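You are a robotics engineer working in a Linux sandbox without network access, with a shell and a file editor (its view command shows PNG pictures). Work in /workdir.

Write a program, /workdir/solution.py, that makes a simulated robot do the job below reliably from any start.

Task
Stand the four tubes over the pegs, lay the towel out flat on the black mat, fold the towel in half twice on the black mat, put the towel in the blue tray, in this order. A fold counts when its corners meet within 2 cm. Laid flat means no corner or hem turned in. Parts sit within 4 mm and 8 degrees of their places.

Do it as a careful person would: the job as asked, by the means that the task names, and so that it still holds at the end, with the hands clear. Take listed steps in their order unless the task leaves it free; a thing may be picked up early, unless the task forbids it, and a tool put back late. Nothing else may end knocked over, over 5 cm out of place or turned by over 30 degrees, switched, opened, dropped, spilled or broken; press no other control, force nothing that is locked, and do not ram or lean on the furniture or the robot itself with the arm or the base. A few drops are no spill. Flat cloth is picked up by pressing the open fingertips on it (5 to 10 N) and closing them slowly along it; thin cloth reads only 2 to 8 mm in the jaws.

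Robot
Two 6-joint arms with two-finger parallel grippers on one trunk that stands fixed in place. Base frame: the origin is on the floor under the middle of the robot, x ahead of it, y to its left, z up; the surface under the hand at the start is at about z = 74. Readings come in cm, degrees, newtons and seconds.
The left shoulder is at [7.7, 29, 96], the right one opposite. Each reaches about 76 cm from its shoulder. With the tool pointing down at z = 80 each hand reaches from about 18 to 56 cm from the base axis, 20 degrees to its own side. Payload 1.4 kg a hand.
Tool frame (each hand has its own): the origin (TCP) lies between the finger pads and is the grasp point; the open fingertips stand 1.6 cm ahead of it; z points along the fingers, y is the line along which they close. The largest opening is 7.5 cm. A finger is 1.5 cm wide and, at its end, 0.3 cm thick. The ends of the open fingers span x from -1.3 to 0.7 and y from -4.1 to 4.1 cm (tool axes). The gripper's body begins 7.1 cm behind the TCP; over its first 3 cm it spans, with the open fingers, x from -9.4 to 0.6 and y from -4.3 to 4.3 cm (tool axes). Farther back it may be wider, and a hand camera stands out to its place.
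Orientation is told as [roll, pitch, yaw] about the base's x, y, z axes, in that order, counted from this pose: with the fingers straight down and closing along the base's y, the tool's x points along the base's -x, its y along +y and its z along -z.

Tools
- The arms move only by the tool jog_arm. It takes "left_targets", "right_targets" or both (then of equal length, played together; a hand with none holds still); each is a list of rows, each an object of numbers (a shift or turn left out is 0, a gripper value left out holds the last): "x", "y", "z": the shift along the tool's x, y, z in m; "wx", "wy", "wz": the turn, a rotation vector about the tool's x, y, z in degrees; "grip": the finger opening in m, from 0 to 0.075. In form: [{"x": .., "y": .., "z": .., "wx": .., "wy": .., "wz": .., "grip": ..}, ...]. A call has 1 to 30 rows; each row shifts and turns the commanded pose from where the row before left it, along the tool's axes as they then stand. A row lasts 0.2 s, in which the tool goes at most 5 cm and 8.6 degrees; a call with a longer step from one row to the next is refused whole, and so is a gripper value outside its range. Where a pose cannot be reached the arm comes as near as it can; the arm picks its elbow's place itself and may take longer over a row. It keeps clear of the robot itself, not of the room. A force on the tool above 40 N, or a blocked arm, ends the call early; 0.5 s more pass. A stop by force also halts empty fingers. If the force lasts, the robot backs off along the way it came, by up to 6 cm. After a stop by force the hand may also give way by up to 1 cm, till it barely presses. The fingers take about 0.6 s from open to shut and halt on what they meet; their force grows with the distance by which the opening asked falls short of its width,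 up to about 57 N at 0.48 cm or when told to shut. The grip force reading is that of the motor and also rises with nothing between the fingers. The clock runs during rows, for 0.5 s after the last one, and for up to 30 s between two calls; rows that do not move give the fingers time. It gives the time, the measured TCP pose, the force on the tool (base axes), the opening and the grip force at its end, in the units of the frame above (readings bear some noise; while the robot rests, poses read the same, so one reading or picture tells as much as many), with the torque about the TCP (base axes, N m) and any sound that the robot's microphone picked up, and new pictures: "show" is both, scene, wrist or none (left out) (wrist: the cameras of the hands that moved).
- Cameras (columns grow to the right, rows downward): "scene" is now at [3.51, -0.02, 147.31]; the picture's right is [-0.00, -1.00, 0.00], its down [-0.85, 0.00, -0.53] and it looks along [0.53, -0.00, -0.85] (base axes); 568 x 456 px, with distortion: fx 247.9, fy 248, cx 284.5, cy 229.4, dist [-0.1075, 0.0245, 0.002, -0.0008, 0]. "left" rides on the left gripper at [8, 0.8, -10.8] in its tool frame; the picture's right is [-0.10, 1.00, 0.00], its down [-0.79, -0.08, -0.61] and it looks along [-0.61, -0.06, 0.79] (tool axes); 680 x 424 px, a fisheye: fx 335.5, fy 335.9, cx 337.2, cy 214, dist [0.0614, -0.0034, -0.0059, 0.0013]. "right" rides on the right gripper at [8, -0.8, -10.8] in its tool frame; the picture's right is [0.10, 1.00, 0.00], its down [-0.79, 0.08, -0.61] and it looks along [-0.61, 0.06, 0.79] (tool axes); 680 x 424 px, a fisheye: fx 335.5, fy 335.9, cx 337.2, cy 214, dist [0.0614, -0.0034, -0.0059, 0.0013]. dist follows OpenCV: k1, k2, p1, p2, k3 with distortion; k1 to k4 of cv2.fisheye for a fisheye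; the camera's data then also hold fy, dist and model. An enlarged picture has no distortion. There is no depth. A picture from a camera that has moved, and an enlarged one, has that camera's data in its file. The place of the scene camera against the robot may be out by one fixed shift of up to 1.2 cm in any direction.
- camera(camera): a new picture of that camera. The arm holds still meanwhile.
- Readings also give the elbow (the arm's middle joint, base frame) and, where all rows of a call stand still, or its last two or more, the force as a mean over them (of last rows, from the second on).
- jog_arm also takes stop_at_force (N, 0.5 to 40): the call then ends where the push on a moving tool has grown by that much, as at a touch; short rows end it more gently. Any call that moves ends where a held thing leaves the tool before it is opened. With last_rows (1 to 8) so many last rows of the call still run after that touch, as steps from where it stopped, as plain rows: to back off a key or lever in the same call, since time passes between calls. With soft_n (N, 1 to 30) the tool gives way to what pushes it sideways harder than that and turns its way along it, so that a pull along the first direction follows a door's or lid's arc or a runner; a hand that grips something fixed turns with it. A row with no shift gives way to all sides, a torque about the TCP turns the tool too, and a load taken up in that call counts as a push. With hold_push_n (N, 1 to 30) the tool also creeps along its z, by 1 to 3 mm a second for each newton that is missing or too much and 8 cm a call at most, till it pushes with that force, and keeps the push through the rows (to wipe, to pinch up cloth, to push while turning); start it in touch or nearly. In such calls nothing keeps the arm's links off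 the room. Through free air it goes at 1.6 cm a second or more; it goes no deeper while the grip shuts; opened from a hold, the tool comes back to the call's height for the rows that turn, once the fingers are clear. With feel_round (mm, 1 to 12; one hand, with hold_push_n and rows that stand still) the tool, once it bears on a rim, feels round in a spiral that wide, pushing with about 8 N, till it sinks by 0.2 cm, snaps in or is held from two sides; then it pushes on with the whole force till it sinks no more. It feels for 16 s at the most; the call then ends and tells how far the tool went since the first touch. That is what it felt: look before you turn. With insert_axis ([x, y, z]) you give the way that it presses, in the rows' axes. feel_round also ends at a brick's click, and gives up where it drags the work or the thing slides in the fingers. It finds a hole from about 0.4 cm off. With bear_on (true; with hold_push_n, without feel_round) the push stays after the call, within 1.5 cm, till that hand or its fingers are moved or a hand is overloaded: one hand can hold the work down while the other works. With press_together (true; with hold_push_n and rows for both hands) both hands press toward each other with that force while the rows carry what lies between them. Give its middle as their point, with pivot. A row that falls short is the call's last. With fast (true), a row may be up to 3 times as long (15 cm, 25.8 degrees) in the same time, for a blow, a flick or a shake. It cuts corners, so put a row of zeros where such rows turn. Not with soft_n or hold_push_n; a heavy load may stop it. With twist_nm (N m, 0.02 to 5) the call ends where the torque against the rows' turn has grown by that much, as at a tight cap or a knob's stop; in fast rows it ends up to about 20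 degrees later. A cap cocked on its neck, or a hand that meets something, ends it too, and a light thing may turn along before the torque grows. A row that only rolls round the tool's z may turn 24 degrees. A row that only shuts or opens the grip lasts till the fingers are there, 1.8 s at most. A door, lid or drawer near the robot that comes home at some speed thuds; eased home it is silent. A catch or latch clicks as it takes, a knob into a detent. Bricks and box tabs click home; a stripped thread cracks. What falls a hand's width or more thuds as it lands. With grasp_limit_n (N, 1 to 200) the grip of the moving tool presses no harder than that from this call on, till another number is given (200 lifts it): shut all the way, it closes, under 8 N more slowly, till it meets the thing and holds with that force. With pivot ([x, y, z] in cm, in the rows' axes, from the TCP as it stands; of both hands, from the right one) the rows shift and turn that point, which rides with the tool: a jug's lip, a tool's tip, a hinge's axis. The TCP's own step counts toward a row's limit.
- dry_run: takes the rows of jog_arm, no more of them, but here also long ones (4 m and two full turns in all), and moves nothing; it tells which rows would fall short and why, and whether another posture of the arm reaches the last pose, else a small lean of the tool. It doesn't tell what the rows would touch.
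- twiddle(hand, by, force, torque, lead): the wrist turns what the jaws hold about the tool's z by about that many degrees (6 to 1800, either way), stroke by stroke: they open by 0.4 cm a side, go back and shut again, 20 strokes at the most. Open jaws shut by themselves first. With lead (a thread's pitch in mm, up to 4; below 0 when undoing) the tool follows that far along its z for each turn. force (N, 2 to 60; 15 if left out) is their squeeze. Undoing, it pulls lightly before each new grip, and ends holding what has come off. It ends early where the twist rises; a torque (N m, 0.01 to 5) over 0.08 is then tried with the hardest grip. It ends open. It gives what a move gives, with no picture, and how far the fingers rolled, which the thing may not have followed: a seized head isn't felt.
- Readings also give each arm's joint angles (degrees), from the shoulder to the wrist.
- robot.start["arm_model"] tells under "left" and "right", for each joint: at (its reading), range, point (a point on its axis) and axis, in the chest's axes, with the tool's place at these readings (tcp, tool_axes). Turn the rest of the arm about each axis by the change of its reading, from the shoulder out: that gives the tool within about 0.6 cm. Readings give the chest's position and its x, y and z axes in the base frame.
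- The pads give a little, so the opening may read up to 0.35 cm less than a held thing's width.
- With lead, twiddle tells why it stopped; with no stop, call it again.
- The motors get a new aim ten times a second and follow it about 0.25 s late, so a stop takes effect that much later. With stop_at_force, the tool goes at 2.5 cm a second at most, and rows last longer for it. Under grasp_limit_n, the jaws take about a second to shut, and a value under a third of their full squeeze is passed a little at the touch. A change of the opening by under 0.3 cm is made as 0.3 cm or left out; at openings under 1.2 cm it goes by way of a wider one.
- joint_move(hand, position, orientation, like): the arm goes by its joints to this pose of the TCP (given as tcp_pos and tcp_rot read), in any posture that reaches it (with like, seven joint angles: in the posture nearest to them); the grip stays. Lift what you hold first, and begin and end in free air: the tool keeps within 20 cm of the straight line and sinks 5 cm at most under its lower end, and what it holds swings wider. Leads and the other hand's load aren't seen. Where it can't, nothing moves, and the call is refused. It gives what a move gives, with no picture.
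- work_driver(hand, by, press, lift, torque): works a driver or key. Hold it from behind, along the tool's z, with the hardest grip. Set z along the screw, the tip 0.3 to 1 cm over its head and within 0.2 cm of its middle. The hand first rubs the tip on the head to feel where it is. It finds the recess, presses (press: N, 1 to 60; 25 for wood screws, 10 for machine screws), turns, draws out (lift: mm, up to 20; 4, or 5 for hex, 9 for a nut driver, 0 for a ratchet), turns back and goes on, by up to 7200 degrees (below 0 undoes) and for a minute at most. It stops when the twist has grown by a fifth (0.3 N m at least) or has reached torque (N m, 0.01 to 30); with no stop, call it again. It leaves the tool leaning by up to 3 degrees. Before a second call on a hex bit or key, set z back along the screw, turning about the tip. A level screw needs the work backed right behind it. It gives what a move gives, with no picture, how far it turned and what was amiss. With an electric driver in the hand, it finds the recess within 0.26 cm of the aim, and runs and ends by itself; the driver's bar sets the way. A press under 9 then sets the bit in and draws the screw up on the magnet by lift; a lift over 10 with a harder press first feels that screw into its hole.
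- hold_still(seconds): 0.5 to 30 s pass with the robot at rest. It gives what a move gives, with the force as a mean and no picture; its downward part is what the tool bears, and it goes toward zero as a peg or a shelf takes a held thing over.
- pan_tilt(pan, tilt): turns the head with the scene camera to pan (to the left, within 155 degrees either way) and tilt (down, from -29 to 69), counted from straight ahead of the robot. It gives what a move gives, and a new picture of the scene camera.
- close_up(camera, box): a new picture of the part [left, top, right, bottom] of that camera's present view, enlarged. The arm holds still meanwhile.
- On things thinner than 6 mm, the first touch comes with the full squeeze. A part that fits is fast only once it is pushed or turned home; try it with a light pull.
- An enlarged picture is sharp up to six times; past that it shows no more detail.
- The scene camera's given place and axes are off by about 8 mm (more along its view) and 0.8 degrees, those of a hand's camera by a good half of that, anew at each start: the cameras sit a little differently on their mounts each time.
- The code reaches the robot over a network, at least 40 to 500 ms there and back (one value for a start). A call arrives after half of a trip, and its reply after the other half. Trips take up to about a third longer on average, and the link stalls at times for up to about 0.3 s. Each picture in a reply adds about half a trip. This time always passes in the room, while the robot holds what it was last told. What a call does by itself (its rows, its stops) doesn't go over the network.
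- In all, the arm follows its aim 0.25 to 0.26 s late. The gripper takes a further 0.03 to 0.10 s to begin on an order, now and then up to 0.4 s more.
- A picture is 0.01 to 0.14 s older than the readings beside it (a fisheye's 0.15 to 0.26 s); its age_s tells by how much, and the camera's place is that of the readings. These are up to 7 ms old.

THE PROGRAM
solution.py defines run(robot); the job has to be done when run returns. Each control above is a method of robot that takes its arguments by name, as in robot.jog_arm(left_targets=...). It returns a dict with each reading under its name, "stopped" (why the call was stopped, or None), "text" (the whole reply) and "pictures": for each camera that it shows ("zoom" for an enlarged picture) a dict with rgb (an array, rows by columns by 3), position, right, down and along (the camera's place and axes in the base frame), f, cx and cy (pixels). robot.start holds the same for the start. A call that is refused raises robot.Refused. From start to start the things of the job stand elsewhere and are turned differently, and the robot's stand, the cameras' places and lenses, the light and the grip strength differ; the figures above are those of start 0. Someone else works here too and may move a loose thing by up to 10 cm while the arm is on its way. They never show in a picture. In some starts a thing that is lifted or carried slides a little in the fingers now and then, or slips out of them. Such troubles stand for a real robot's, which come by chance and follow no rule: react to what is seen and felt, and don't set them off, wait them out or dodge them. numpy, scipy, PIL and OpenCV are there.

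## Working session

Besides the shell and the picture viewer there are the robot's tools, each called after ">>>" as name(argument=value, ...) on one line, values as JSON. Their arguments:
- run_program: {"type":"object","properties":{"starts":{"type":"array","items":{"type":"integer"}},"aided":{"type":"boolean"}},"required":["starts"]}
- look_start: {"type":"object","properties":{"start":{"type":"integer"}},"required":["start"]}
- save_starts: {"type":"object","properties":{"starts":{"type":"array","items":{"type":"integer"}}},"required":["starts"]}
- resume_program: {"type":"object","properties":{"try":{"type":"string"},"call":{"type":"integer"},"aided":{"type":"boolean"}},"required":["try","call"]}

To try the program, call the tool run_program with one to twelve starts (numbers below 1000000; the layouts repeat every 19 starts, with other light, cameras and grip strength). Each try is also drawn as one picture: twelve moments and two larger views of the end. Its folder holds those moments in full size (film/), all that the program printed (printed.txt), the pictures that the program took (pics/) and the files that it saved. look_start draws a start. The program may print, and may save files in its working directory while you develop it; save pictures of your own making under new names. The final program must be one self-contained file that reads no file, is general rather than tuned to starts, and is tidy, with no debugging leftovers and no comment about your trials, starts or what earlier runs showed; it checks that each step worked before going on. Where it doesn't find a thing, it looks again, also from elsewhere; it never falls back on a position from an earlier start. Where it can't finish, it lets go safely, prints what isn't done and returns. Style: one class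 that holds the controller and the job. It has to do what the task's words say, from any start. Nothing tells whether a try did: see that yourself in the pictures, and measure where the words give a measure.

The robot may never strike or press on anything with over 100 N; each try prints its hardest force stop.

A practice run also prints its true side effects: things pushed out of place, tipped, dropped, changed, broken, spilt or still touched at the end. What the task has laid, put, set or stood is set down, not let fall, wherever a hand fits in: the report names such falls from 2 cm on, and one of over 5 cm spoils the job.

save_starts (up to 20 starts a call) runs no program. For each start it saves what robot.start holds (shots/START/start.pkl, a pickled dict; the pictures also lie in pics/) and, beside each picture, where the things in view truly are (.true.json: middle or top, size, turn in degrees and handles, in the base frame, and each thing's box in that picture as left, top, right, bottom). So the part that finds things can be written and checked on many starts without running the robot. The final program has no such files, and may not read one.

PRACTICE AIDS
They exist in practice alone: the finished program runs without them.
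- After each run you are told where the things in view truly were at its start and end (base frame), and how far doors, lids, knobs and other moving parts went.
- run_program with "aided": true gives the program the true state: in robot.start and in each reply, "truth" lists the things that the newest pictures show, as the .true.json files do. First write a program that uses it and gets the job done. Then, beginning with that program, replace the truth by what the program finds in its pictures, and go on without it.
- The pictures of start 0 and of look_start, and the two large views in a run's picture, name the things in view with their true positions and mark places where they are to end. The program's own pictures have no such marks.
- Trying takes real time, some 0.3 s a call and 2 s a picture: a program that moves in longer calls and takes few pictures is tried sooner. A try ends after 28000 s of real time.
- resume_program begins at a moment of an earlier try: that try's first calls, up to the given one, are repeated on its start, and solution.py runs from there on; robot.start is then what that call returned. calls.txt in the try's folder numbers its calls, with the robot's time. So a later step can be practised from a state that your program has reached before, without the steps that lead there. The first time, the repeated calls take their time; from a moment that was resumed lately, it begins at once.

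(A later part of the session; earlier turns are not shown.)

View /workdir/pics/m.png

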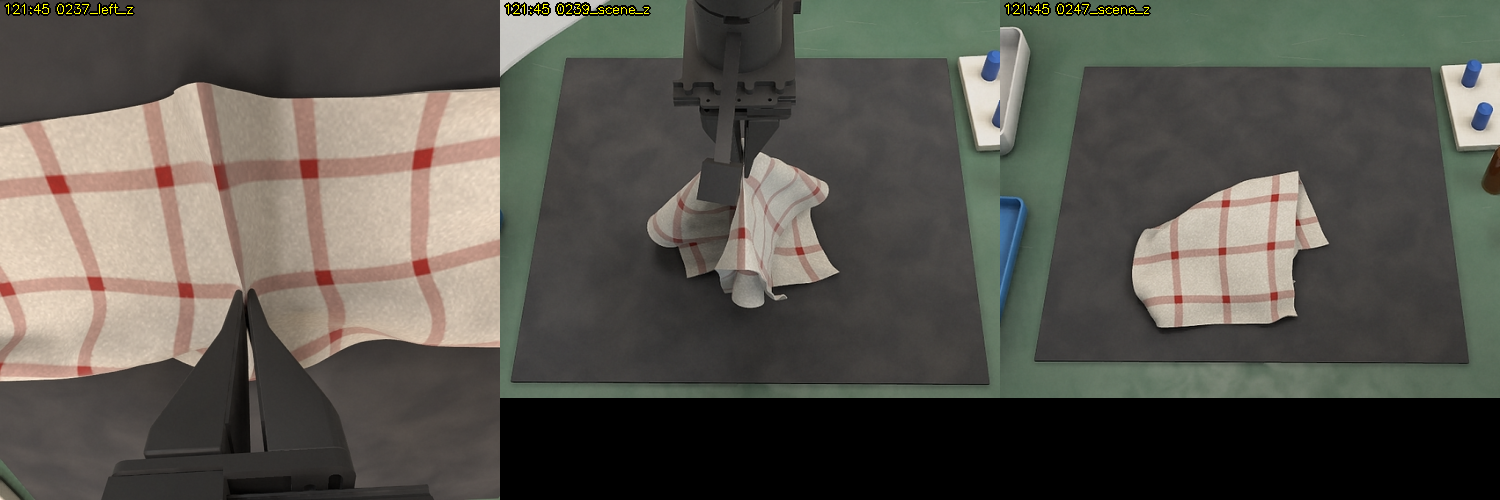

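```bash
cd /workdir; wc -l src/*.py dev/*.py; cat src/a_head.py src/b_geom.py src/c_motion.py
```

```text
   100 src/a_head.py
   174 src/b_geom.py
   139 src/c_motion.py
   219 src/d_cam.py
   120 src/e_tubes_see.py
   161 src/f_tubes.py
   178 src/g_cloth_see.py
   242 src/h_cloth.py
    94 src/i_fold.py
   142 dev/base.py
    31 dev/bench.py
    15 dev/corn.py
    18 dev/e1.py
    26 dev/e10.py
    18 dev/e11.py
     8 dev/e12.py
    23 dev/e13.py
    11 dev/e14.py
    17 dev/e15.py
    46 dev/e16.py
    24 dev/e17.py
    24 dev/e18.py
    43 dev/e19.py
    19 dev/e2.py
    11 dev/e20.py
    36 dev/e21.py
    22 dev/e22.py
    35 dev/e23.py
    49 dev/e24.py
    40 dev/e25.py
    57 dev/e26.py
     3 dev/e27.py
     7 dev/e28.py
    22 dev/e29.py
    14 dev/e3.py
    46 dev/e30.py
    77 dev/e31.py
   101 dev/e32.py
   107 dev/e33.py
    94 dev/e34.py
    68 dev/e35.py
   148 dev/e36.py
   121 dev/e37.py
   146 dev/e38.py
   172 dev/e39.py
    22 dev/e4.py
   198 dev/e40.py
   208 dev/e41.py
   226 dev/e42.py
   228 dev/e43.py
    21 dev/e44.py
     4 dev/e45.py
     3 dev/e46.py
    22 dev/e5.py
    14 dev/e6.py
    15 dev/e7.py
    26 dev/e8.py
    16 dev/e9.py
    36 dev/fold_lib.py
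   103 dev/foldlib.py
    18 dev/kin0.py
   225 dev/lib2.py
    68 dev/lib3.py
    86 dev/mixin.py
    20 dev/mont.py
    36 dev/off.py
    15 dev/packs.py
    20 dev/picks.py
     9 dev/plans.py
    32 dev/recs.py
    13 dev/seq.py
    12 dev/story.py
     8 dev/sub.py
    20 dev/t1.py
    10 dev/t10.py
     7 dev/t11.py
    13 dev/t12.py
    13 dev/t13.py
    26 dev/t14.py
     7 dev/t15.py
     7 dev/t2.py
    15 dev/t20.py
    17 dev/t21.py
    18 dev/t22.py
    14 dev/t23.py
    16 dev/t24.py
    18 dev/t25.py
    18 dev/t26.py
    25 dev/t27.py
     7 dev/t28.py
    10 dev/t29.py
    25 dev/t3.py
    18 dev/t30.py
     9 dev/t31.py
    10 dev/t32.py
    16 dev/t4.py
    17 dev/t40.py
    14 dev/t41.py
    13 dev/t42.py
     9 dev/t43.py
    14 dev/t5.py
    10 dev/t6.py
    19 dev/t7.py
    10 dev/t8.py
    10 dev/t9.py
    47 dev/t_cal.py
    18 dev/t_ik.py
    16 dev/t_k.py
    56 dev/t_loc.py
    12 dev/t_ov.py
    59 dev/t_pick_cal.py
    19 dev/util.py
  5654 total
"""Stand four tubes over the pegs, spread the towel, fold it twice and put it in the tray.

Lengths are in cm and angles in degrees.  A pose is (position, 3 x 3 axes) of a hand's TCP.
"""
import contextlib
import itertools

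import cv2
import numpy as np
from scipy import ndimage
from scipy.optimize import least_squares
from scipy.spatial.transform import Rotation

HANDS = ("left", "right")
OTHER = {"left": "right", "right": "left"}
SIDE = {"left": 1, "right": -1}
AHEAD, LEFT, UP = np.eye(3)
FINGERS_DOWN = np.diag([-1.0, 1.0, -1.0])

# The arm, with the joints in the order: yaw, shoulder, elbow, wrist pitch, wrist side, roll.
ARM_BASE = {"left": np.array([6.0, 30.0, 96.0]), "right": np.array([6.0, -30.0, 96.0])}
SHOULDER, UPPER_ARM, FOREARM, WRIST, HAND = 2.0, 26.4, (24.5, 6.0), 7.4, np.array([4.4, 0, 16.63])
LINKS = (([0, 0, 0], 2, 1, 0), ([SHOULDER, 0, 0], 1, 1, 0), ([0, 0, UPPER_ARM], 1, 1, 90),  # offset, axis, sign, zero
         ([FOREARM[0], 0, FOREARM[1]], 1, 1, 90), ([0, 0, -WRIST], 0, 1, 0), ([0, 0, 0], 2, -1, 0))
JOINT_LOW = np.array([-140.0, -75.0, 29.0, -88.0, -88.0, -118.0])  # a straighter elbow wobbles
JOINT_HIGH = np.array([140.0, 118.0, 175.0, 88.0, 88.0, 118.0])
FRICTION = np.array([0.35, 1.3, 0.9, 0.75, 0.9, 0.8])  # how far a moving joint trails its aim
SAG = np.array([0.0, 0.2, 0.0, 0.1, 0.0, 0.0])
LAG = np.array([0.0, 0.0, 0.0, 0.7, 0.5, 0.5])  # in rows: the wrist follows later than the arm
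STIFFNESS = np.array([80.0, 80.0, 80.0, 10.0, 10.0, 10.0])  # N m / rad
ROW_NAMES, ROW_LIMITS = ("x", "y", "z", "wx", "wy", "wz"), np.array([0.0495, 8.5])
FINGERTIP = np.array([0.0, 0.0, 1.6])
# The robot's shape: balls that hold hand, forearm and upper arm, points on the hand's body and
# camera (both in the tool's axes), and the rounded front edge (x, z, radius) of its plate.
HAND_BALLS = np.array([[0, 0, 0], [-4.4, 0, -9], [8, 0, -10.8], [-4.4, 0, -17]])
BALL_SIZES = np.r_[3.5, 7.7, 3.5, 6.5, [6.0] * 3, 8.0, [3.0] * 7]
HAND_SKIN = np.array([*itertools.product((-9.4, -6, -2.7, 0.6), (-4.3, -1.4, 1.4, 4.3), (-7.1,)),
                      *itertools.product((-9.4, 0.6), (-4.3, -1.4, 1.4, 4.3), (-10, -13)),
                      *itertools.product((6, 10), (-2.5, 0, 2.5), (-12.6, -9))])
FINGER_SKIN = np.array([[x, side * (3 - z / 4), z] for side in (1, -1) for z in (1.6, -0.5, -2.5, -4.5, -6.5)
                        for x in (0.5, min(z, 0) - 1)])
PLATE_EDGE = (14.1, 82.3, 3.5)
PLATE_TOP = np.array([[15, 15, 86], [15, -15, 86], [7, -15, 86], [7, 15, 86]])
ROOM = 2.0  # what is wanted round the arm
# What the hand hides of its own camera's picture, and how unsure the calibrated figures are.
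OWN_HAND = np.array([[60, 424], [85, 310], [165, 200], [235, 148], [280, 148], [275, 315],
                     [395, 315], [395, 148], [450, 148], [520, 200], [600, 310], [620, 424]])
ARM_DOUBT = np.r_[2, 2, 2, 3, 3, 3, 0.5, 0.5, 1.2, 1.2, 1.2, 0.3, 0.3, 0.3, 0.3, 0.3, 0.5, 0.4, 0.4, 0.4]
SCENE_DOUBT = np.r_[1.0, 1.0, 1.2, 0.8, 0.8, 0.8]
# Postures over the mat for calibrating: ahead, outward, height; heading inward, lean, tip inward.
CALIBRATION = ((-19, 18, 20, -20, 10, 30), (-7, 12, 11, -20, -30, 10), (-5, 1, 11, -30, -20, 10),
               (-8, 6, 11, -50, 20, 30), (6, 7, 11, 0, 20, 0), (-16, -2, 20, 30, 10, 0),
               (3, 17, 14, 110, 20, -10), (-17, 16, 14, 70, -20, -10))

TABLE_Z, MAT_Z = 74.0, 74.3
BASE_Z = 75.45  # of the drainer
TUBE = np.array([[0, 1.33], [6.25, 1.33], [6.5, 1.13]])  # rings: height, radius
PEG = np.array([[0, 0.85], [3.2, 0.85], [3.6, 0.45]])
PEG_SPACING = 6.0
PEG_BIAS = 0.2  # how much farther off than the held tube a peg seems to the hand's camera
CELL = 0.1  # of plan views
GREY = 60.0  # pictures are balanced so that dark grey has this value
TOWEL = (33.5, 25.5)  # length and width
HEM = (1.1, 3.6)  # how far the outermost red stripes may be from the towel's edges
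CHECK = 5.0  # from stripe to stripe
TRAY, TRAY_FLOOR, TRAY_RIM = np.array([11.0, 9.0]), 74.4, 76.2  # half its length and width, and its heights
FLING = 14.0  # cm a row: so fast that the cloth's free edge trails behind
PASSES = 24  # how often the towel may be laid anew
# The arch of a fold: the part of the way, the height as a share of the way, the parts of the bulge and of the last tilt.
FOLD = ((0.1, 0.15, 0.33, -0.3), (0.3, 0.34, 1, 0), (0.5, 0.4, 1, 0.35), (0.73, 0.27, 1, 0.85), (0.91, 0.11, 0.35, 1), (1, 0, 0, 1))


class Unfinished(Exception):
    """A step could not be done."""


class Blocked(Unfinished):
    """A hand met something, or lost what it held."""


class Job:
    """The controller and the job."""

    def __init__(self, robot):
        self.robot = robot
        self.now = dict(robot.start)
        self.arm_error = {hand: np.zeros(len(ARM_DOUBT)) for hand in HANDS}
        self.scene_error = np.zeros(6)
        self.gains = {}
        self.sightings = []
        self.mat = None  # x, y, yaw, half depth, half width
        self.wall = np.inf  # its y
        self.obstacles = []  # upright cylinders: x, y, radius, top
        self.sent, self.goal, self.lead = {}, {}, {}
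        self.tube = None  # foot and axis, in the tool's axes, of the tube that is held
        self.tabs = {}  # how the cloth lies in each hand that holds it
        self.dice = np.random.default_rng(0)  # so that a step is not tried twice in the very same way
        turns = np.stack(self.every(*[np.arange(-96, 97, 12)] * 3), -1)
        self.nudges = Rotation.from_rotvec(turns[self.length(turns) < 100], degrees=True).as_matrix()

    # ------------------------------------------------------------------ geometry

    @staticmethod
    def turn(vector):
        """Rotation matrix of a rotation vector."""
        return cv2.Rodrigues(np.radians(np.asarray(vector, float)))[0]

    @staticmethod
    def turn_between(a, b):
        """Rotation vector, in the axes a, that leads from the axes a to the axes b."""
        return Rotation.from_matrix(np.swapaxes(a, -1, -2) @ b).as_rotvec(degrees=True)

    @staticmethod
    def angle_between(a, b):
        return np.degrees(np.arccos(np.clip(((a * b).sum((-2, -1)) - 1) / 2, -1, 1)))

    @staticmethod
    def about(axis, angle):
        """Rotation matrices for angles about the x, y or z axis (0, 1 or 2)."""
        c, s = np.cos(np.radians(angle)), np.sin(np.radians(angle))
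        i, j = (axis + 1) % 3, (axis + 2) % 3
        m = np.zeros(np.shape(angle) + (3, 3))
        m[..., axis, axis], m[..., i, i], m[..., j, j], m[..., j, i], m[..., i, j] = 1, c, c, s, -s
        return m

    @staticmethod
    def length(v):
        return np.linalg.norm(v, axis=-1)

    def unit(self, v):
        return np.asarray(v, float) / (self.length(v)[..., None] + 1e-12)

    @staticmethod
    def heading(v):
        return np.degrees(np.arctan2(v[..., 1], v[..., 0]))

    def level(self, heading):
        """Level unit vector with this heading."""
        return self.about(2, heading)[..., 0]

    @staticmethod
    def every(*ranges):
        """All combinations of the values, as one flat array for each range."""
        return [values.ravel() for values in np.meshgrid(*ranges, indexing="ij")]

    def axes(self, heading=0.0, lean=0.0, side=0.0):
        """Tool axes: the fingers lean from straight down toward the heading, then to its left."""
        return self.about(2, heading) @ self.about(1, np.negative(lean)) @ self.about(0, side) @ FINGERS_DOWN

    def chain(self, hand, q):
        """Nominal pose at the joint angles q, and each joint's point and axis."""
        p, frame, points, spins = ARM_BASE[hand] + 0 * q[..., :3], np.eye(3), [], []
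        for joint, (offset, axis, sign, zero) in enumerate(LINKS):
            p = p + frame @ offset
            frame = frame @ self.about(axis, sign * (q[..., joint] - zero))
            points.append(p)
            spins.append(sign * frame[..., axis])
        frame = frame @ FINGERS_DOWN
        return (p + frame @ HAND, frame), np.stack(points, -2), np.stack(spins, -2)

    def solve(self, hand, pose):
        """Nominal joint angles for a pose; out of reach the elbow comes out under its limit."""
        p, frame = pose
        wrist = p - frame @ HAND - ARM_BASE[hand]
        yaw = self.heading(wrist)
        frame = self.about(2, -yaw) @ frame
        side, pitch = np.arcsin(np.clip(frame[..., 1, 2], -1, 1)), np.arctan2(frame[..., 0, 2], -frame[..., 2, 2])
        roll = np.arctan2(frame[..., 1, 0], frame[..., 1, 1])
        r = self.length(wrist[..., :2]) - SHOULDER - WRIST * np.sin(pitch)
        h = wrist[..., 2] + WRIST * np.cos(pitch)
        fore = np.hypot(*FOREARM)
        c = (r * r + h * h - UPPER_ARM ** 2 - fore ** 2) / (2 * UPPER_ARM * fore)
        crook = np.arctan2(FOREARM[1], FOREARM[0])
        straightest = np.cos(np.radians(JOINT_LOW[2]) - crook)
        bend = np.arccos(np.clip(c, -1, straightest))
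        shoulder = np.arctan2(r, h) - np.arctan2(fore * np.sin(bend), UPPER_ARM + fore * np.cos(bend))
        shoulder, elbow, pitch, side, roll = np.degrees([shoulder, bend + crook, pitch, side, roll])
        beyond = 40 * np.maximum(c - straightest, 0)
        return np.stack([yaw, shoulder, elbow - beyond, 180 - pitch - shoulder - elbow, side, roll], -1)

    @staticmethod
    def joint_errors(q, error):
        """True less read joint angles: fixed offsets, and the bending under the arm's weight."""
        upper, fore = np.sin(np.radians(q[..., 1:2])), np.sin(np.radians(q[..., 1:2] + q[..., 2:3] - 14))
        return error[:6] + error[6] * (upper + fore) * np.eye(6)[1] + error[7] * fore * np.eye(6)[2]

    def true_pose(self, hand, q, error=None):
        """Where the hand really is when its joints read q."""
        error = self.arm_error[hand] if error is None else error
        p, frame = self.chain(hand, q + self.joint_errors(q, error))[0]
        tilt = self.turn(error[11:14])
        return ARM_BASE[hand] + error[8:11] + (p - ARM_BASE[hand]) @ tilt.T, tilt @ frame

    def joints_for(self, hand, pose):
        """The joint readings at which the hand really has this pose."""
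        error = self.arm_error[hand]
        tilt = self.turn(error[11:14])
        q = self.solve(hand, (ARM_BASE[hand] + (pose[0] - ARM_BASE[hand] - error[8:11]) @ tilt, tilt.T @ pose[1]))
        return q - self.joint_errors(q, error)

    def joints(self, hand):
        q = np.delete(np.array(self.now[hand + "_joint angles"], float), 2) - [0, 0, 0, 0, 90, 0]
        return q * ([-1, 1, 1, 1, 1, -1] if hand == "left" else [1, 1, 1, 1, -1, 1])

    def pose(self, hand):
        return self.true_pose(hand, self.joints(hand))

    def aim(self, hand):
        """The pose that the hand was last sent to."""
        return self.true_pose(hand, self.goal[hand])

    @staticmethod
    def at_tip(tip, frame):
        """The pose that puts the fingertips at a point."""
        return np.asarray(tip, float) - frame @ FINGERTIP, frame

    def tip(self, hand):
        p, frame = self.pose(hand)
        return p + frame @ FINGERTIP

    def bearing(self, hand, point):
        return self.heading(point - ARM_BASE[hand])

    # ------------------------------------------------------------- room to move

    @staticmethod
    def carried(pose, points):
        """Where points that are given in the tool's axes lie at a pose."""
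        return pose[0][..., None, :] + points @ np.swapaxes(pose[1], -1, -2)

    def balls(self, hand, q):
        """The middles of the balls (BALL_SIZES) that hold the hand, the forearm and the upper arm."""
        pose, points, _ = self.chain(hand, q)
        shoulder, elbow, wrist = np.moveaxis(points[..., 1:4, :], -2, 0)
        return np.concatenate([self.carried(pose, HAND_BALLS), np.linspace(wrist, elbow, 4, axis=-2),
                               np.linspace(elbow, shoulder, 7, axis=-2)], -2)

    def gap(self, balls, others, sizes=BALL_SIZES, other_sizes=BALL_SIZES):
        between = self.length(balls[..., :, None, :] - others[..., None, :, :])
        return (between - sizes[:, None] - other_sizes).min((-2, -1))

    def room(self, hand, pose, other=None):
        """How far, in cm, the arm at poses stays from its limits, the robot, the wall and what is on the table.

        other is the pose of the other hand, where that one matters.
        """
        q = self.joints_for(hand, pose)
        balls, skin = self.balls(hand, q), self.carried(pose, HAND_SKIN)
        plate = np.hypot(np.maximum(balls[..., :4, 0] - PLATE_EDGE[0], 0), balls[..., :4, 2] - PLATE_EDGE[1])
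        rooms = [np.minimum(q - JOINT_LOW, JOINT_HIGH - q).min(-1) / 3,
                 (plate - PLATE_EDGE[2] - BALL_SIZES[:4]).min(-1),
                 self.gap(balls[..., :4, :], balls[..., 8:, :], BALL_SIZES[:4], BALL_SIZES[8:]),
                 (self.wall - balls[..., 1] - BALL_SIZES).min(-1),
                 skin[..., 2].min(-1) - TABLE_Z]
        skin = np.concatenate([skin, self.carried(pose, FINGER_SKIN)], -2)
        for x, y, radius, top in self.obstacles:
            apart = np.maximum(self.length(skin[..., :2] - [x, y]) - radius, skin[..., 2] - top).min(-1)
            rooms.append(np.where(self.length(pose[0][..., :2] - [x, y]) < 1.5, np.inf, apart))  # between the fingers
        if other is not None:
            rooms.append(self.gap(balls, self.balls(OTHER[hand], self.joints_for(OTHER[hand], other))))
        return np.min(rooms, axis=0)

    def best(self, hand, tips, frames, cost, other=None):
        """The number of the cheapest of the axes with room at all its fingertip points, and that room."""
        room = np.min([self.room(hand, self.at_tip(tip, frames), other) for tip in tips], axis=0)
        number = np.argmin(cost + 40 * np.maximum(ROOM - room, 0))
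        return number, room[number]

    def easy(self, hand, tip, frame, before, other=None):
        """The fingertips at a point, with axes that have room and are near to the given ones and to those before."""
        frames = frame @ self.nudges
        cost = self.angle_between(frame, frames) + 0.5 * self.angle_between(before, frames)
        return self.at_tip(tip, frames[self.best(hand, [tip], frames, cost, other)[0]])

    # -------------------------------------------------------------------- motion

    def call(self, tool, **arguments):
        reply = getattr(self.robot, tool)(**arguments)
        self.now.update(reply)
        return reply

    def swing(self, hand, q):
        """Go to joint angles by the robot's own joint move, which also tells what it aims at; True if it got there."""
        p, frame = self.chain(hand, q)[0]
        angles = Rotation.from_matrix(frame @ FINGERS_DOWN).as_euler("xyz", degrees=True)
        try:
            there = not self.call("joint_move", hand=hand, position=p.tolist(), orientation=angles.tolist())["stopped"]
        except self.robot.Refused:
            there = False
        self.sent[hand] = q if there else self.joints(hand)
        return there

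    def take_over(self, hand, q):
        """Start afresh from joint angles."""
        self.swing(hand, q)
        self.goal[hand], self.lead[hand] = self.sent[hand], np.zeros(6)

    def send(self, aims, grips=None, fast=False):
        """Play joint aims (hand: list) and openings (hand: one number, or one for each of the first aims)."""
        path, firsts = [dict(self.sent)], []
        for aim in zip(*aims.values()):
            for parts in itertools.count(1):
                steps = {hand: np.linspace(path[-1][hand], q, parts + 1) for hand, q in zip(aims, aim)}
                if all(np.all(self.length(self.rows(hand, steps[hand]).reshape(-1, 2, 3)) < ROW_LIMITS * (3 if fast else 1))
                       for hand in aims):
                    break
            firsts.append(len(path) - 1)
            path += [{hand: steps[hand][i + 1] for hand in aims} for i in range(parts)]
        rows = {hand: [dict(zip(ROW_NAMES, row)) for row in self.rows(hand, np.array([q[hand] for q in path])).tolist()]
                for hand in aims}
        for hand, openings in (grips or {}).items():
            for first, opening in zip(firsts, np.atleast_1d(openings)):
                rows[hand][first]["grip"] = float(opening) / 100
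        for first in range(0, len(path) - 1, 30):
            reply = self.call("jog_arm", fast=fast, **{hand + "_targets": rows[hand][first:first + 30] for hand in aims})
            self.sent.update(path[:first + 31][-1])
            short = [hand for hand in aims if hand + " hand out of reach" in reply["text"]]
            if reply["stopped"] or not all(self.swing(hand, self.sent[hand]) for hand in short):
                for hand in aims:
                    self.take_over(hand, self.joints(hand))
                raise Blocked(reply["stopped"] or "a pose was out of reach")

    def rows(self, hand, path):
        """The rows of jog_arm that lead along a path of joint angles."""
        p, frames = self.chain(hand, path)[0]
        shifts = np.einsum("nij,ni->nj", frames[:-1], np.diff(p, axis=0)) / 100
        return np.c_[shifts, self.turn_between(frames[:-1], frames[1:])]

    def follow(self, paths, grips=None, fast=False, forces=None):
        """Follow paths of joint angles, each joint's aim leading it by its friction and its lag.

        forces (hand: vector, in N) are what the fingertips are to exert meanwhile.
        """
        aims = {hand: [] for hand in paths}
        for hand, path in paths.items():
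            for q in np.clip([*path, path[-1]], JOINT_LOW + 1, JOINT_HIGH - 1):
                change, self.goal[hand] = q - self.goal[hand], q
                self.lead[hand] = np.clip(self.lead[hand] + 6 * change, -FRICTION, FRICTION)
                (p, frame), points, spins = self.chain(hand, q)
                torque = np.cross(spins, p + frame @ FINGERTIP - points) @ (forces[hand] if forces else 0 * UP) / 100
                ahead = self.lead[hand] + np.clip(LAG * change, -6, 6) + np.degrees(torque / STIFFNESS)
                aims[hand].append(np.clip(q + ahead - SAG, JOINT_LOW, JOINT_HIGH))
        self.send(aims, grips, fast)

    def line(self, a, b, count):
        turn = self.turn_between(a[1], b[1])
        return [(a[0] + (b[0] - a[0]) * s, a[1] @ self.turn(turn * s))
                for s in np.arange(1, count + 1) / count]

    def glide(self, ways, step=3.5, grips=None):
        """Move hands together in straight lines through their lists of poses."""
        at = {hand: self.aim(hand) for hand in ways}
        paths = {hand: [] for hand in ways}
        for poses in zip(*ways.values()):
            to = dict(zip(ways, poses))
            count = 1 + int(max(max(self.length(to[hand][0] - at[hand][0]) / step,
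                                    self.angle_between(at[hand][1], to[hand][1]) / max(7.5, 1.7 * step)) for hand in ways))
            for hand in ways:
                paths[hand] += [self.joints_for(hand, pose) for pose in self.line(at[hand], to[hand], count)]
            at = to
        self.follow(paths, grips, fast=step > 5)

    def move(self, hand, *poses, step=3.5, grip=None):
        self.glide({hand: poses}, step, None if grip is None else {hand: grip})

    def sweep(self, poses, grip=None):
        """Move hands (hand: pose) through free air, evenly in their joints, in an arch if need be."""
        ends = {hand: np.array([self.goal[hand], self.joints_for(hand, pose)]) for hand, pose in poses.items()}
        count = max(int(np.ptp(ends[hand], axis=0).max() / 15) + 2 for hand in ends)
        arch = np.sin(np.linspace(0, np.pi, count + 1))[:, None] * UP
        paths = {}
        for hand in ends:
            p, frame = self.true_pose(hand, np.linspace(*ends[hand], count + 1))
            p[:, 2] = np.maximum(p[:, 2], np.linspace(p[0, 2], p[-1, 2], count + 1))
            ways = (p + np.arange(0, 13, 3)[:, None, None] * arch, frame)
            room = np.minimum(self.room(hand, (ways[0], np.broadcast_to(frame, (5, *frame.shape)))), ROOM)
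            paths[hand] = self.joints_for(hand, (ways[0][np.argmax(room.sum(1).round(1))], frame))[1:]
        self.follow(paths, None if grip is None else dict.fromkeys(paths, grip))

    def settle(self, *hands, within=0.2, tries=4):
        """Nudge the joints that friction has left short, till the hands are where they were sent."""
        for _ in range(tries):
            aims = {}
            for hand in hands:
                (p, frame), (goal, goal_frame) = self.pose(hand), self.aim(hand)
                if max(np.linalg.norm(p - goal), np.linalg.norm(self.turn_between(frame, goal_frame)) / 6) < within:
                    continue
                short, lead = self.goal[hand] - self.joints(hand), self.lead[hand]
                pushing = short * lead > 0
                nudged = np.where(pushing, np.sign(short) * np.maximum(np.abs(lead + short), 0.8 * FRICTION),
                                  0.8 * FRICTION * np.sign(short))
                self.lead[hand] = np.clip(np.where(np.abs(short) > within / 2, nudged, lead),
                                          -2.5 * FRICTION, 2.5 * FRICTION)
                aims[hand] = [np.clip(self.goal[hand] + self.lead[hand] - SAG, JOINT_LOW, JOINT_HIGH)]
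            if not aims:
                return
            self.send(aims)

    def grip(self, openings):
        """Open or shut fingers (hand: opening) while the hands stand."""
        self.send({hand: [self.sent[hand]] for hand in openings}, openings)

    def squeeze(self, hands, force):
        """Limit how hard, and so how fast, the fingers shut."""
        for hand in hands:
            self.call("jog_arm", grasp_limit_n=force, **{hand + "_targets": [{"x": 0}]})

    def parked(self, hand):
        return ARM_BASE[hand] + [13.5, -1 if hand == "left" else -5, 0], self.axes(-15 if hand == "left" else -5)

    def park(self, *hands):
        self.sweep({hand: self.parked(hand) for hand in hands})
```

```bash
cd /workdir; cat src/h_cloth.py
```

```text
    # ---------------------------------------------------------- handling the towel

    def hold(self, hand, edge, inward, deep, out, dip=1.5, offs=(0, -10, 10), other=None, edges=None):
        """How to pinch the cloth at a point of its edge: one fingertip lands that deep inward, the other that far out.

        dip is the tilt that lets both touch, and offs are the turns that the pinch may have.  edges, at a
        corner, are the directions of the edge that is to be stretched between the hands and of the other one.
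        """
        off, flip, lean = self.every(offs, (90, -90), range(-30, 61, 10))
        heading = self.heading(inward) + off
        inward = self.level(heading)
        frames = Rotation.from_rotvec(dip * np.cross(inward, UP), degrees=True).as_matrix() @ self.axes(heading + flip, lean)
        tips = np.r_[edge[:2], MAT_Z + (deep + out) / 2 * np.radians(dip - 1.5)] + (deep - out) / 2 * inward
        cost = 0.3 * np.abs(lean) + 0.4 * np.abs(off) - 12 * self.level(heading + flip) @ self.level(self.bearing(hand, edge))
        if edges is not None:
            cost += 30 * (frames[..., 0] @ (edges[0] - edges[1]) > 0)
        i, room = self.best(hand, [tips, tips + 7 * UP], frames, cost, other)
        tab = None if edges is None else edges @ self.turn(90 * np.cross(inward[i], UP)) @ frames[i]
        return dict(tip=tips[i], frame=frames[i], room=room, opening=deep + out, inward=inward[i], tab=tab)

    def corner_hold(self, hand, corner, toward=None, other=None, bite=1.3):
        """How to pinch a corner; toward is the direction of its edge to the other hand, if that is known."""
        edges = corner["edges"]
        spot = corner["tip"] + bite * edges.sum(0)
        if toward is None:
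            return self.hold(hand, spot, edges.sum(0), 1.3, bite + 1.4, offs=range(-45, 46, 15), other=other)
        edges = edges[np.argsort(-edges @ toward)]
        offs = np.arange(0, 91, 15) * np.cross(edges[1], edges[0])[2]
        return self.hold(hand, spot, edges[1], 1.3, bite + 1.4, offs=offs, other=other, edges=edges)

    def pinch(self, holds, force=10.0):
        """Press the open fingertips down and close them slowly along the cloth."""
        def above(height):
            return {hand: self.at_tip(hold["tip"] + height * UP, hold["frame"]) for hand, hold in holds.items()}

        widest = max(hold["opening"] for hold in holds.values())
        self.sweep(above(7), grip=widest)
        self.glide({hand: [pose] for hand, pose in above(1.4).items()}, step=2.5)
        self.settle(*holds, within=0.25, tries=3)
        self.glide({hand: [pose] for hand, pose in above(0).items()}, step=0.7)
        self.follow({hand: [self.goal[hand]] for hand in holds}, forces=dict.fromkeys(holds, -force * UP))
        openings = np.r_[np.arange(widest - 0.33, 0.8, -0.33), 0, 0]
        try:
            self.send({hand: [self.sent[hand]] * len(openings) for hand in holds}, dict.fromkeys(holds, openings))
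        except Blocked:  # cloth that shifts between the closing fingers is taken for lost
            self.grip(dict.fromkeys(holds, 0))
        self.tabs.update({hand: hold["tab"] for hand, hold in holds.items()})

    def lift(self, holds, height=2.0):
        """Lift what was pinched a little; True if all hands then hold cloth."""
        self.glide({hand: [self.at_tip(self.tip(hand) + height * UP, hold["frame"])] for hand, hold in holds.items()}, step=1.5)
        return all(map(self.holding, holds))

    def holding(self, hand):
        return hand in self.tabs and 0.05 < self.now[hand + "_width"] < 2.4

    def lead_tips(self, ways, step=3.5):
        """Lead fingertips through points with axes near to wanted ones (hand: list of both)."""
        at = {hand: self.aim(hand) for hand in ways}
        poses = {hand: [] for hand in ways}
        for stage in zip(*ways.values()):
            at = {hand: self.at_tip(tip, at[hand][1]) for hand, (tip, _) in zip(ways, stage)}
            for hand, (tip, frame) in zip(ways, stage):
                at[hand] = self.easy(hand, tip, frame, at[hand][1], at.get(OTHER[hand]))
                poses[hand].append(at[hand])
        self.glide(poses, step)

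    def let_go(self, outward, low=0.4, fall=0.3):
        """Open the fingers a little and stroke the pinched edges flat, outward (hand: direction), and park.

        The strokes end that low, and begin by fall higher.
        """
        self.grip(dict.fromkeys(outward, 1.5))
        ways = {}
        for hand, out in outward.items():
            start, frame = np.r_[self.tip(hand)[:2], MAT_Z], self.aim(hand)[1]
            strokes = ((0.4, low + fall), (1.5, low + 0.7 * fall), (2.5, low + 0.2 * fall), (3.7, low), (4, 3.5), (2.5, 10))
            ways[hand] = [(start + far * out + height * UP, frame) for far, height in strokes]
            self.tabs.pop(hand, None)
        self.lead_tips({hand: way[:-1] for hand, way in ways.items()}, step=1.4)
        self.lead_tips({hand: way[-1:] for hand, way in ways.items()})
        self.park(*outward)

    def put_down(self):
        """After a mishap: lower what is still held onto the mat, let go of it and park."""
        for hand in sorted(HANDS, key=self.holding):
            if self.holding(hand) and self.tip(hand)[2] > MAT_Z + 4:
                with contextlib.suppress(Blocked):
                    self.carry({held: [[*self.mat[:2], MAT_Z + 2.5] + 12 * SIDE[held] * LEFT]
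                                for held in filter(self.holding, HANDS)}, 0)
            self.tabs.pop(hand, None)
            with contextlib.suppress(Blocked):
                self.grip({hand: 3.5})
                self.lead_tips({hand: [(np.maximum(self.tip(hand), [27, -99, MAT_Z + 12]), self.aim(hand)[1])]}, step=2)
            with contextlib.suppress(Blocked):
                self.park(hand)

    # --------------------------------------------------------- spreading the towel

    def carry(self, ways, tilts, yaw=0.0, step=3.5):
        """Lead the fingertips through points (hand: list), the cloth leaving the jaws tilted that far toward a yaw."""
        def axes(hand, tilt):
            tab = self.tabs[hand]
            if tab is None:
                tab = np.array([[0, -SIDE[hand] * 0.87, 0.5], [0, SIDE[hand] * 0.5, 0.87]])
            sheet = np.array([-SIDE[hand] * LEFT, -UP]) @ (self.about(2, yaw) @ self.about(1, -tilt)).T
            return Rotation.align_vectors(sheet, tab)[0].as_matrix()

        self.lead_tips({hand: [(tip, axes(hand, tilt)) for tip, tilt in zip(tips, np.broadcast_to(tilts, len(tips)))]
                        for hand, tips in ways.items()}, step)

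    def span(self):
        return self.length(self.tip("left") - self.tip("right"))

    def abreast(self, middles, width, yaw=0.0):
        """Ways for both hands, that far apart, about a way of the middle between them."""
        return {hand: np.array(middles) + SIDE[hand] * width / 2 * self.level(yaw + 90) for hand in HANDS}

    def home(self):
        """Where the middle of the spread towel's near edge belongs: on the mat, and in good reach."""
        return np.array([np.clip(44.5, self.mat[0] - 1.5, self.mat[0] + 2.9) - TOWEL[1] / 2,
                         np.clip(2, self.mat[1] - 2, self.mat[1] + 2), MAT_Z])

    def hang(self):
        """Lift the cloth that both hands hold clear of the mat and stretch it; gives the length between them."""
        width = np.clip(self.span() - 3, 17, 27)
        top = np.array([52, self.home()[1], MAT_Z + TOWEL[0] + 4])
        self.carry({hand: [self.tip(hand) + 14 * UP, way[0]] for hand, way in self.abreast([top], width).items()}, (0, 20))
        while width - self.span() < 1.2 and width < 44 and all(map(self.holding, HANDS)):
            width += 2
            self.carry(self.abreast([top], width), 20, step=1)
        return self.span()

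    def lay(self, width):
        """Fling the cloth that hangs from both hands onto the mat, toward the robot, and let go.

        Held by a short edge it is laid askew, which brings a long edge into reach.
        """
        near, depth, yaw = self.home() + 2.2 * AHEAD, TOWEL[1], 0
        if width < 27:
            near, depth, yaw = np.array([34, self.mat[1] - 6, MAT_Z]), TOWEL[0] - 2, 25
        away = self.level(yaw)
        self.carry(self.abreast([near + (depth + 3) * away + (depth + 4) * UP], width, yaw), 20, yaw)
        self.call("hold_still", seconds=0.5)
        way = near + np.outer([0.9, 0.62, 0.32, 0.05], (depth + 3) * away) + np.outer([1.03, 0.75, 0.38, 0.11], depth * UP)
        self.carry(self.abreast(way, width, yaw), 30, yaw, FLING)
        self.carry(self.abreast([near + 1.5 * UP], width, yaw), 40, yaw, 1.5)
        self.let_go({hand: self.level(yaw + 180 - 30 * SIDE[hand]) for hand in HANDS}, fall=0.1)

    def trail(self, hand):
        """Let the cloth hang from one hand, fling it onto the mat toward that hand's side, and let go."""
        way = np.array([[0, -12, 38], [0, -9, 35], [0, 0, 26], [0, 10, 16], [0, 16, 7], [0, 18, 2]]) * [1, SIDE[hand], 1]
        way = way + [min(self.mat[0] + 2, 45), self.mat[1], MAT_Z]
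        self.tabs[hand] = None
        self.carry({hand: [np.r_[self.tip(hand)[:2], way[0, 2] - 6], way[0]]}, 30)
        self.call("hold_still", seconds=0.5)
        self.carry({hand: way[1:-1]}, 30, step=FLING)
        self.carry({hand: way[-1:]}, 10, step=1.5)
        self.let_go({hand: SIDE[hand] * LEFT}, low=1.0)

    def fetch_towel(self):
        """Grip the heaped towel wherever it lies, deeper till the fingers hold some of it, and trail it onto the mat."""
        spot = self.find_heap() + [-2, 0, 0] + self.dice.uniform(-2, 2, 3) * [1, 1, 0]
        hand = "left" if spot[1] > 0 else "right"
        heading, lean = self.every(self.bearing(hand, spot) + np.array([0, -20, 20]), range(0, 61, 10))
        frames, spot[2] = self.axes(heading, lean), TABLE_Z + 0.8
        frame = frames[self.best(hand, [spot, spot + 10 * UP], frames, 0.3 * lean + 0.1 * np.abs(heading - heading[0]))[0]]
        self.sweep({hand: self.at_tip(spot + 11 * UP, frame)}, grip=2.5)
        self.tabs[hand] = None
        for height in (1.6, 0.8, 0):
            self.move(hand, self.at_tip(spot + (height + 2.5) * UP, frame), step=2, grip=2.5)
            self.settle(hand)
            self.move(hand, self.at_tip(spot + height * UP, frame), step=1.5)
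            self.grip({hand: 0})
            if self.now[hand + "_width"] > 0.13:
                break
        self.move(hand, self.at_tip(spot + 11 * UP, frame))
        if not self.holding(hand):
            raise Blocked("the fingers got no hold of the towel")
        self.trail(hand)

    def pair(self, plan, bite):
        """Holds for both hands at the two tips that promise most: best the ends of a long edge."""
        pairs = []
        for left, right in itertools.permutations(self.tips(plan), 2):
            apart, toward = self.length(right["tip"] - left["tip"]), self.unit(right["tip"] - left["tip"])
            edge = min((left["edges"] @ toward).max(), (-right["edges"] @ toward).max()) > 0.87
            long = TOWEL[0] - 5 < apart < TOWEL[0] + 1.5
            cost = (left["doubt"] + right["doubt"] - 2 * edge - long * (1 + 3 * edge) + 0.3 * max(22 - apart, 0)
                    + toward[1] - 0.03 * (left["tip"][0] + right["tip"][0]) + self.dice.uniform(0, 1))
            if apart > 15 and toward[1] < 0.3:
                pairs.append((cost, left, right, toward if edge else None))
        for _, left, right, toward in sorted(pairs, key=lambda pair: pair[0]):
            first = self.corner_hold("left", left, toward, bite=bite)
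            second = self.corner_hold("right", right, None if toward is None else -toward,
                                      self.at_tip(first["tip"], first["frame"]), bite)
            if min(first["room"], second["room"]) > 0.5:
                return {"left": first, "right": second}
        return None

    def lay_anew(self, plan, misses):
        """Pick the towel up by two tips and lay it down again; True if both hands held it.

        misses tells how often in a row that has failed.
        """
        holds = self.pair(plan, 1.3 + 0.4 * (misses % 3)) if plan["area"] > 150 and misses < 4 else None
        if holds is None:
            self.fetch_towel()
            return True
        self.pinch(holds)
        if self.lift(holds):
            width = self.hang()
            if all(map(self.holding, HANDS)):
                self.lay(width - 0.3)
                return True
        elif misses < 2 or not any(map(self.holding, HANDS)):
            self.let_go({hand: -hold["inward"] for hand, hold in holds.items()}, low=0.6)
            return False
        for hand in filter(self.holding, HANDS):
            self.tabs.pop(OTHER[hand])
            self.grip({OTHER[hand]: 3.5})
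            self.move(OTHER[hand], (self.aim(OTHER[hand])[0] + 5 * UP, self.aim(OTHER[hand])[1]))
            self.park(OTHER[hand])
            self.trail(hand)
            return True
        raise Blocked("the towel slipped out of the fingers")

    def spread_towel(self):
        """Lay the towel anew till it is seen to lie flat on the mat; gives its corners."""
        misses = 0
        for passes in range(PASSES):
            plan = self.see_towel()
            corners = self.flat(plan, passes / PASSES)
            if corners is not None:
                return plan, corners
            try:
                misses = 0 if self.lay_anew(plan, misses) else misses + 1
            except Blocked as trouble:
                print("while spreading the towel:", trouble)
                self.put_down()
                misses += 1
        raise Unfinished("the towel would not lie flat")
```

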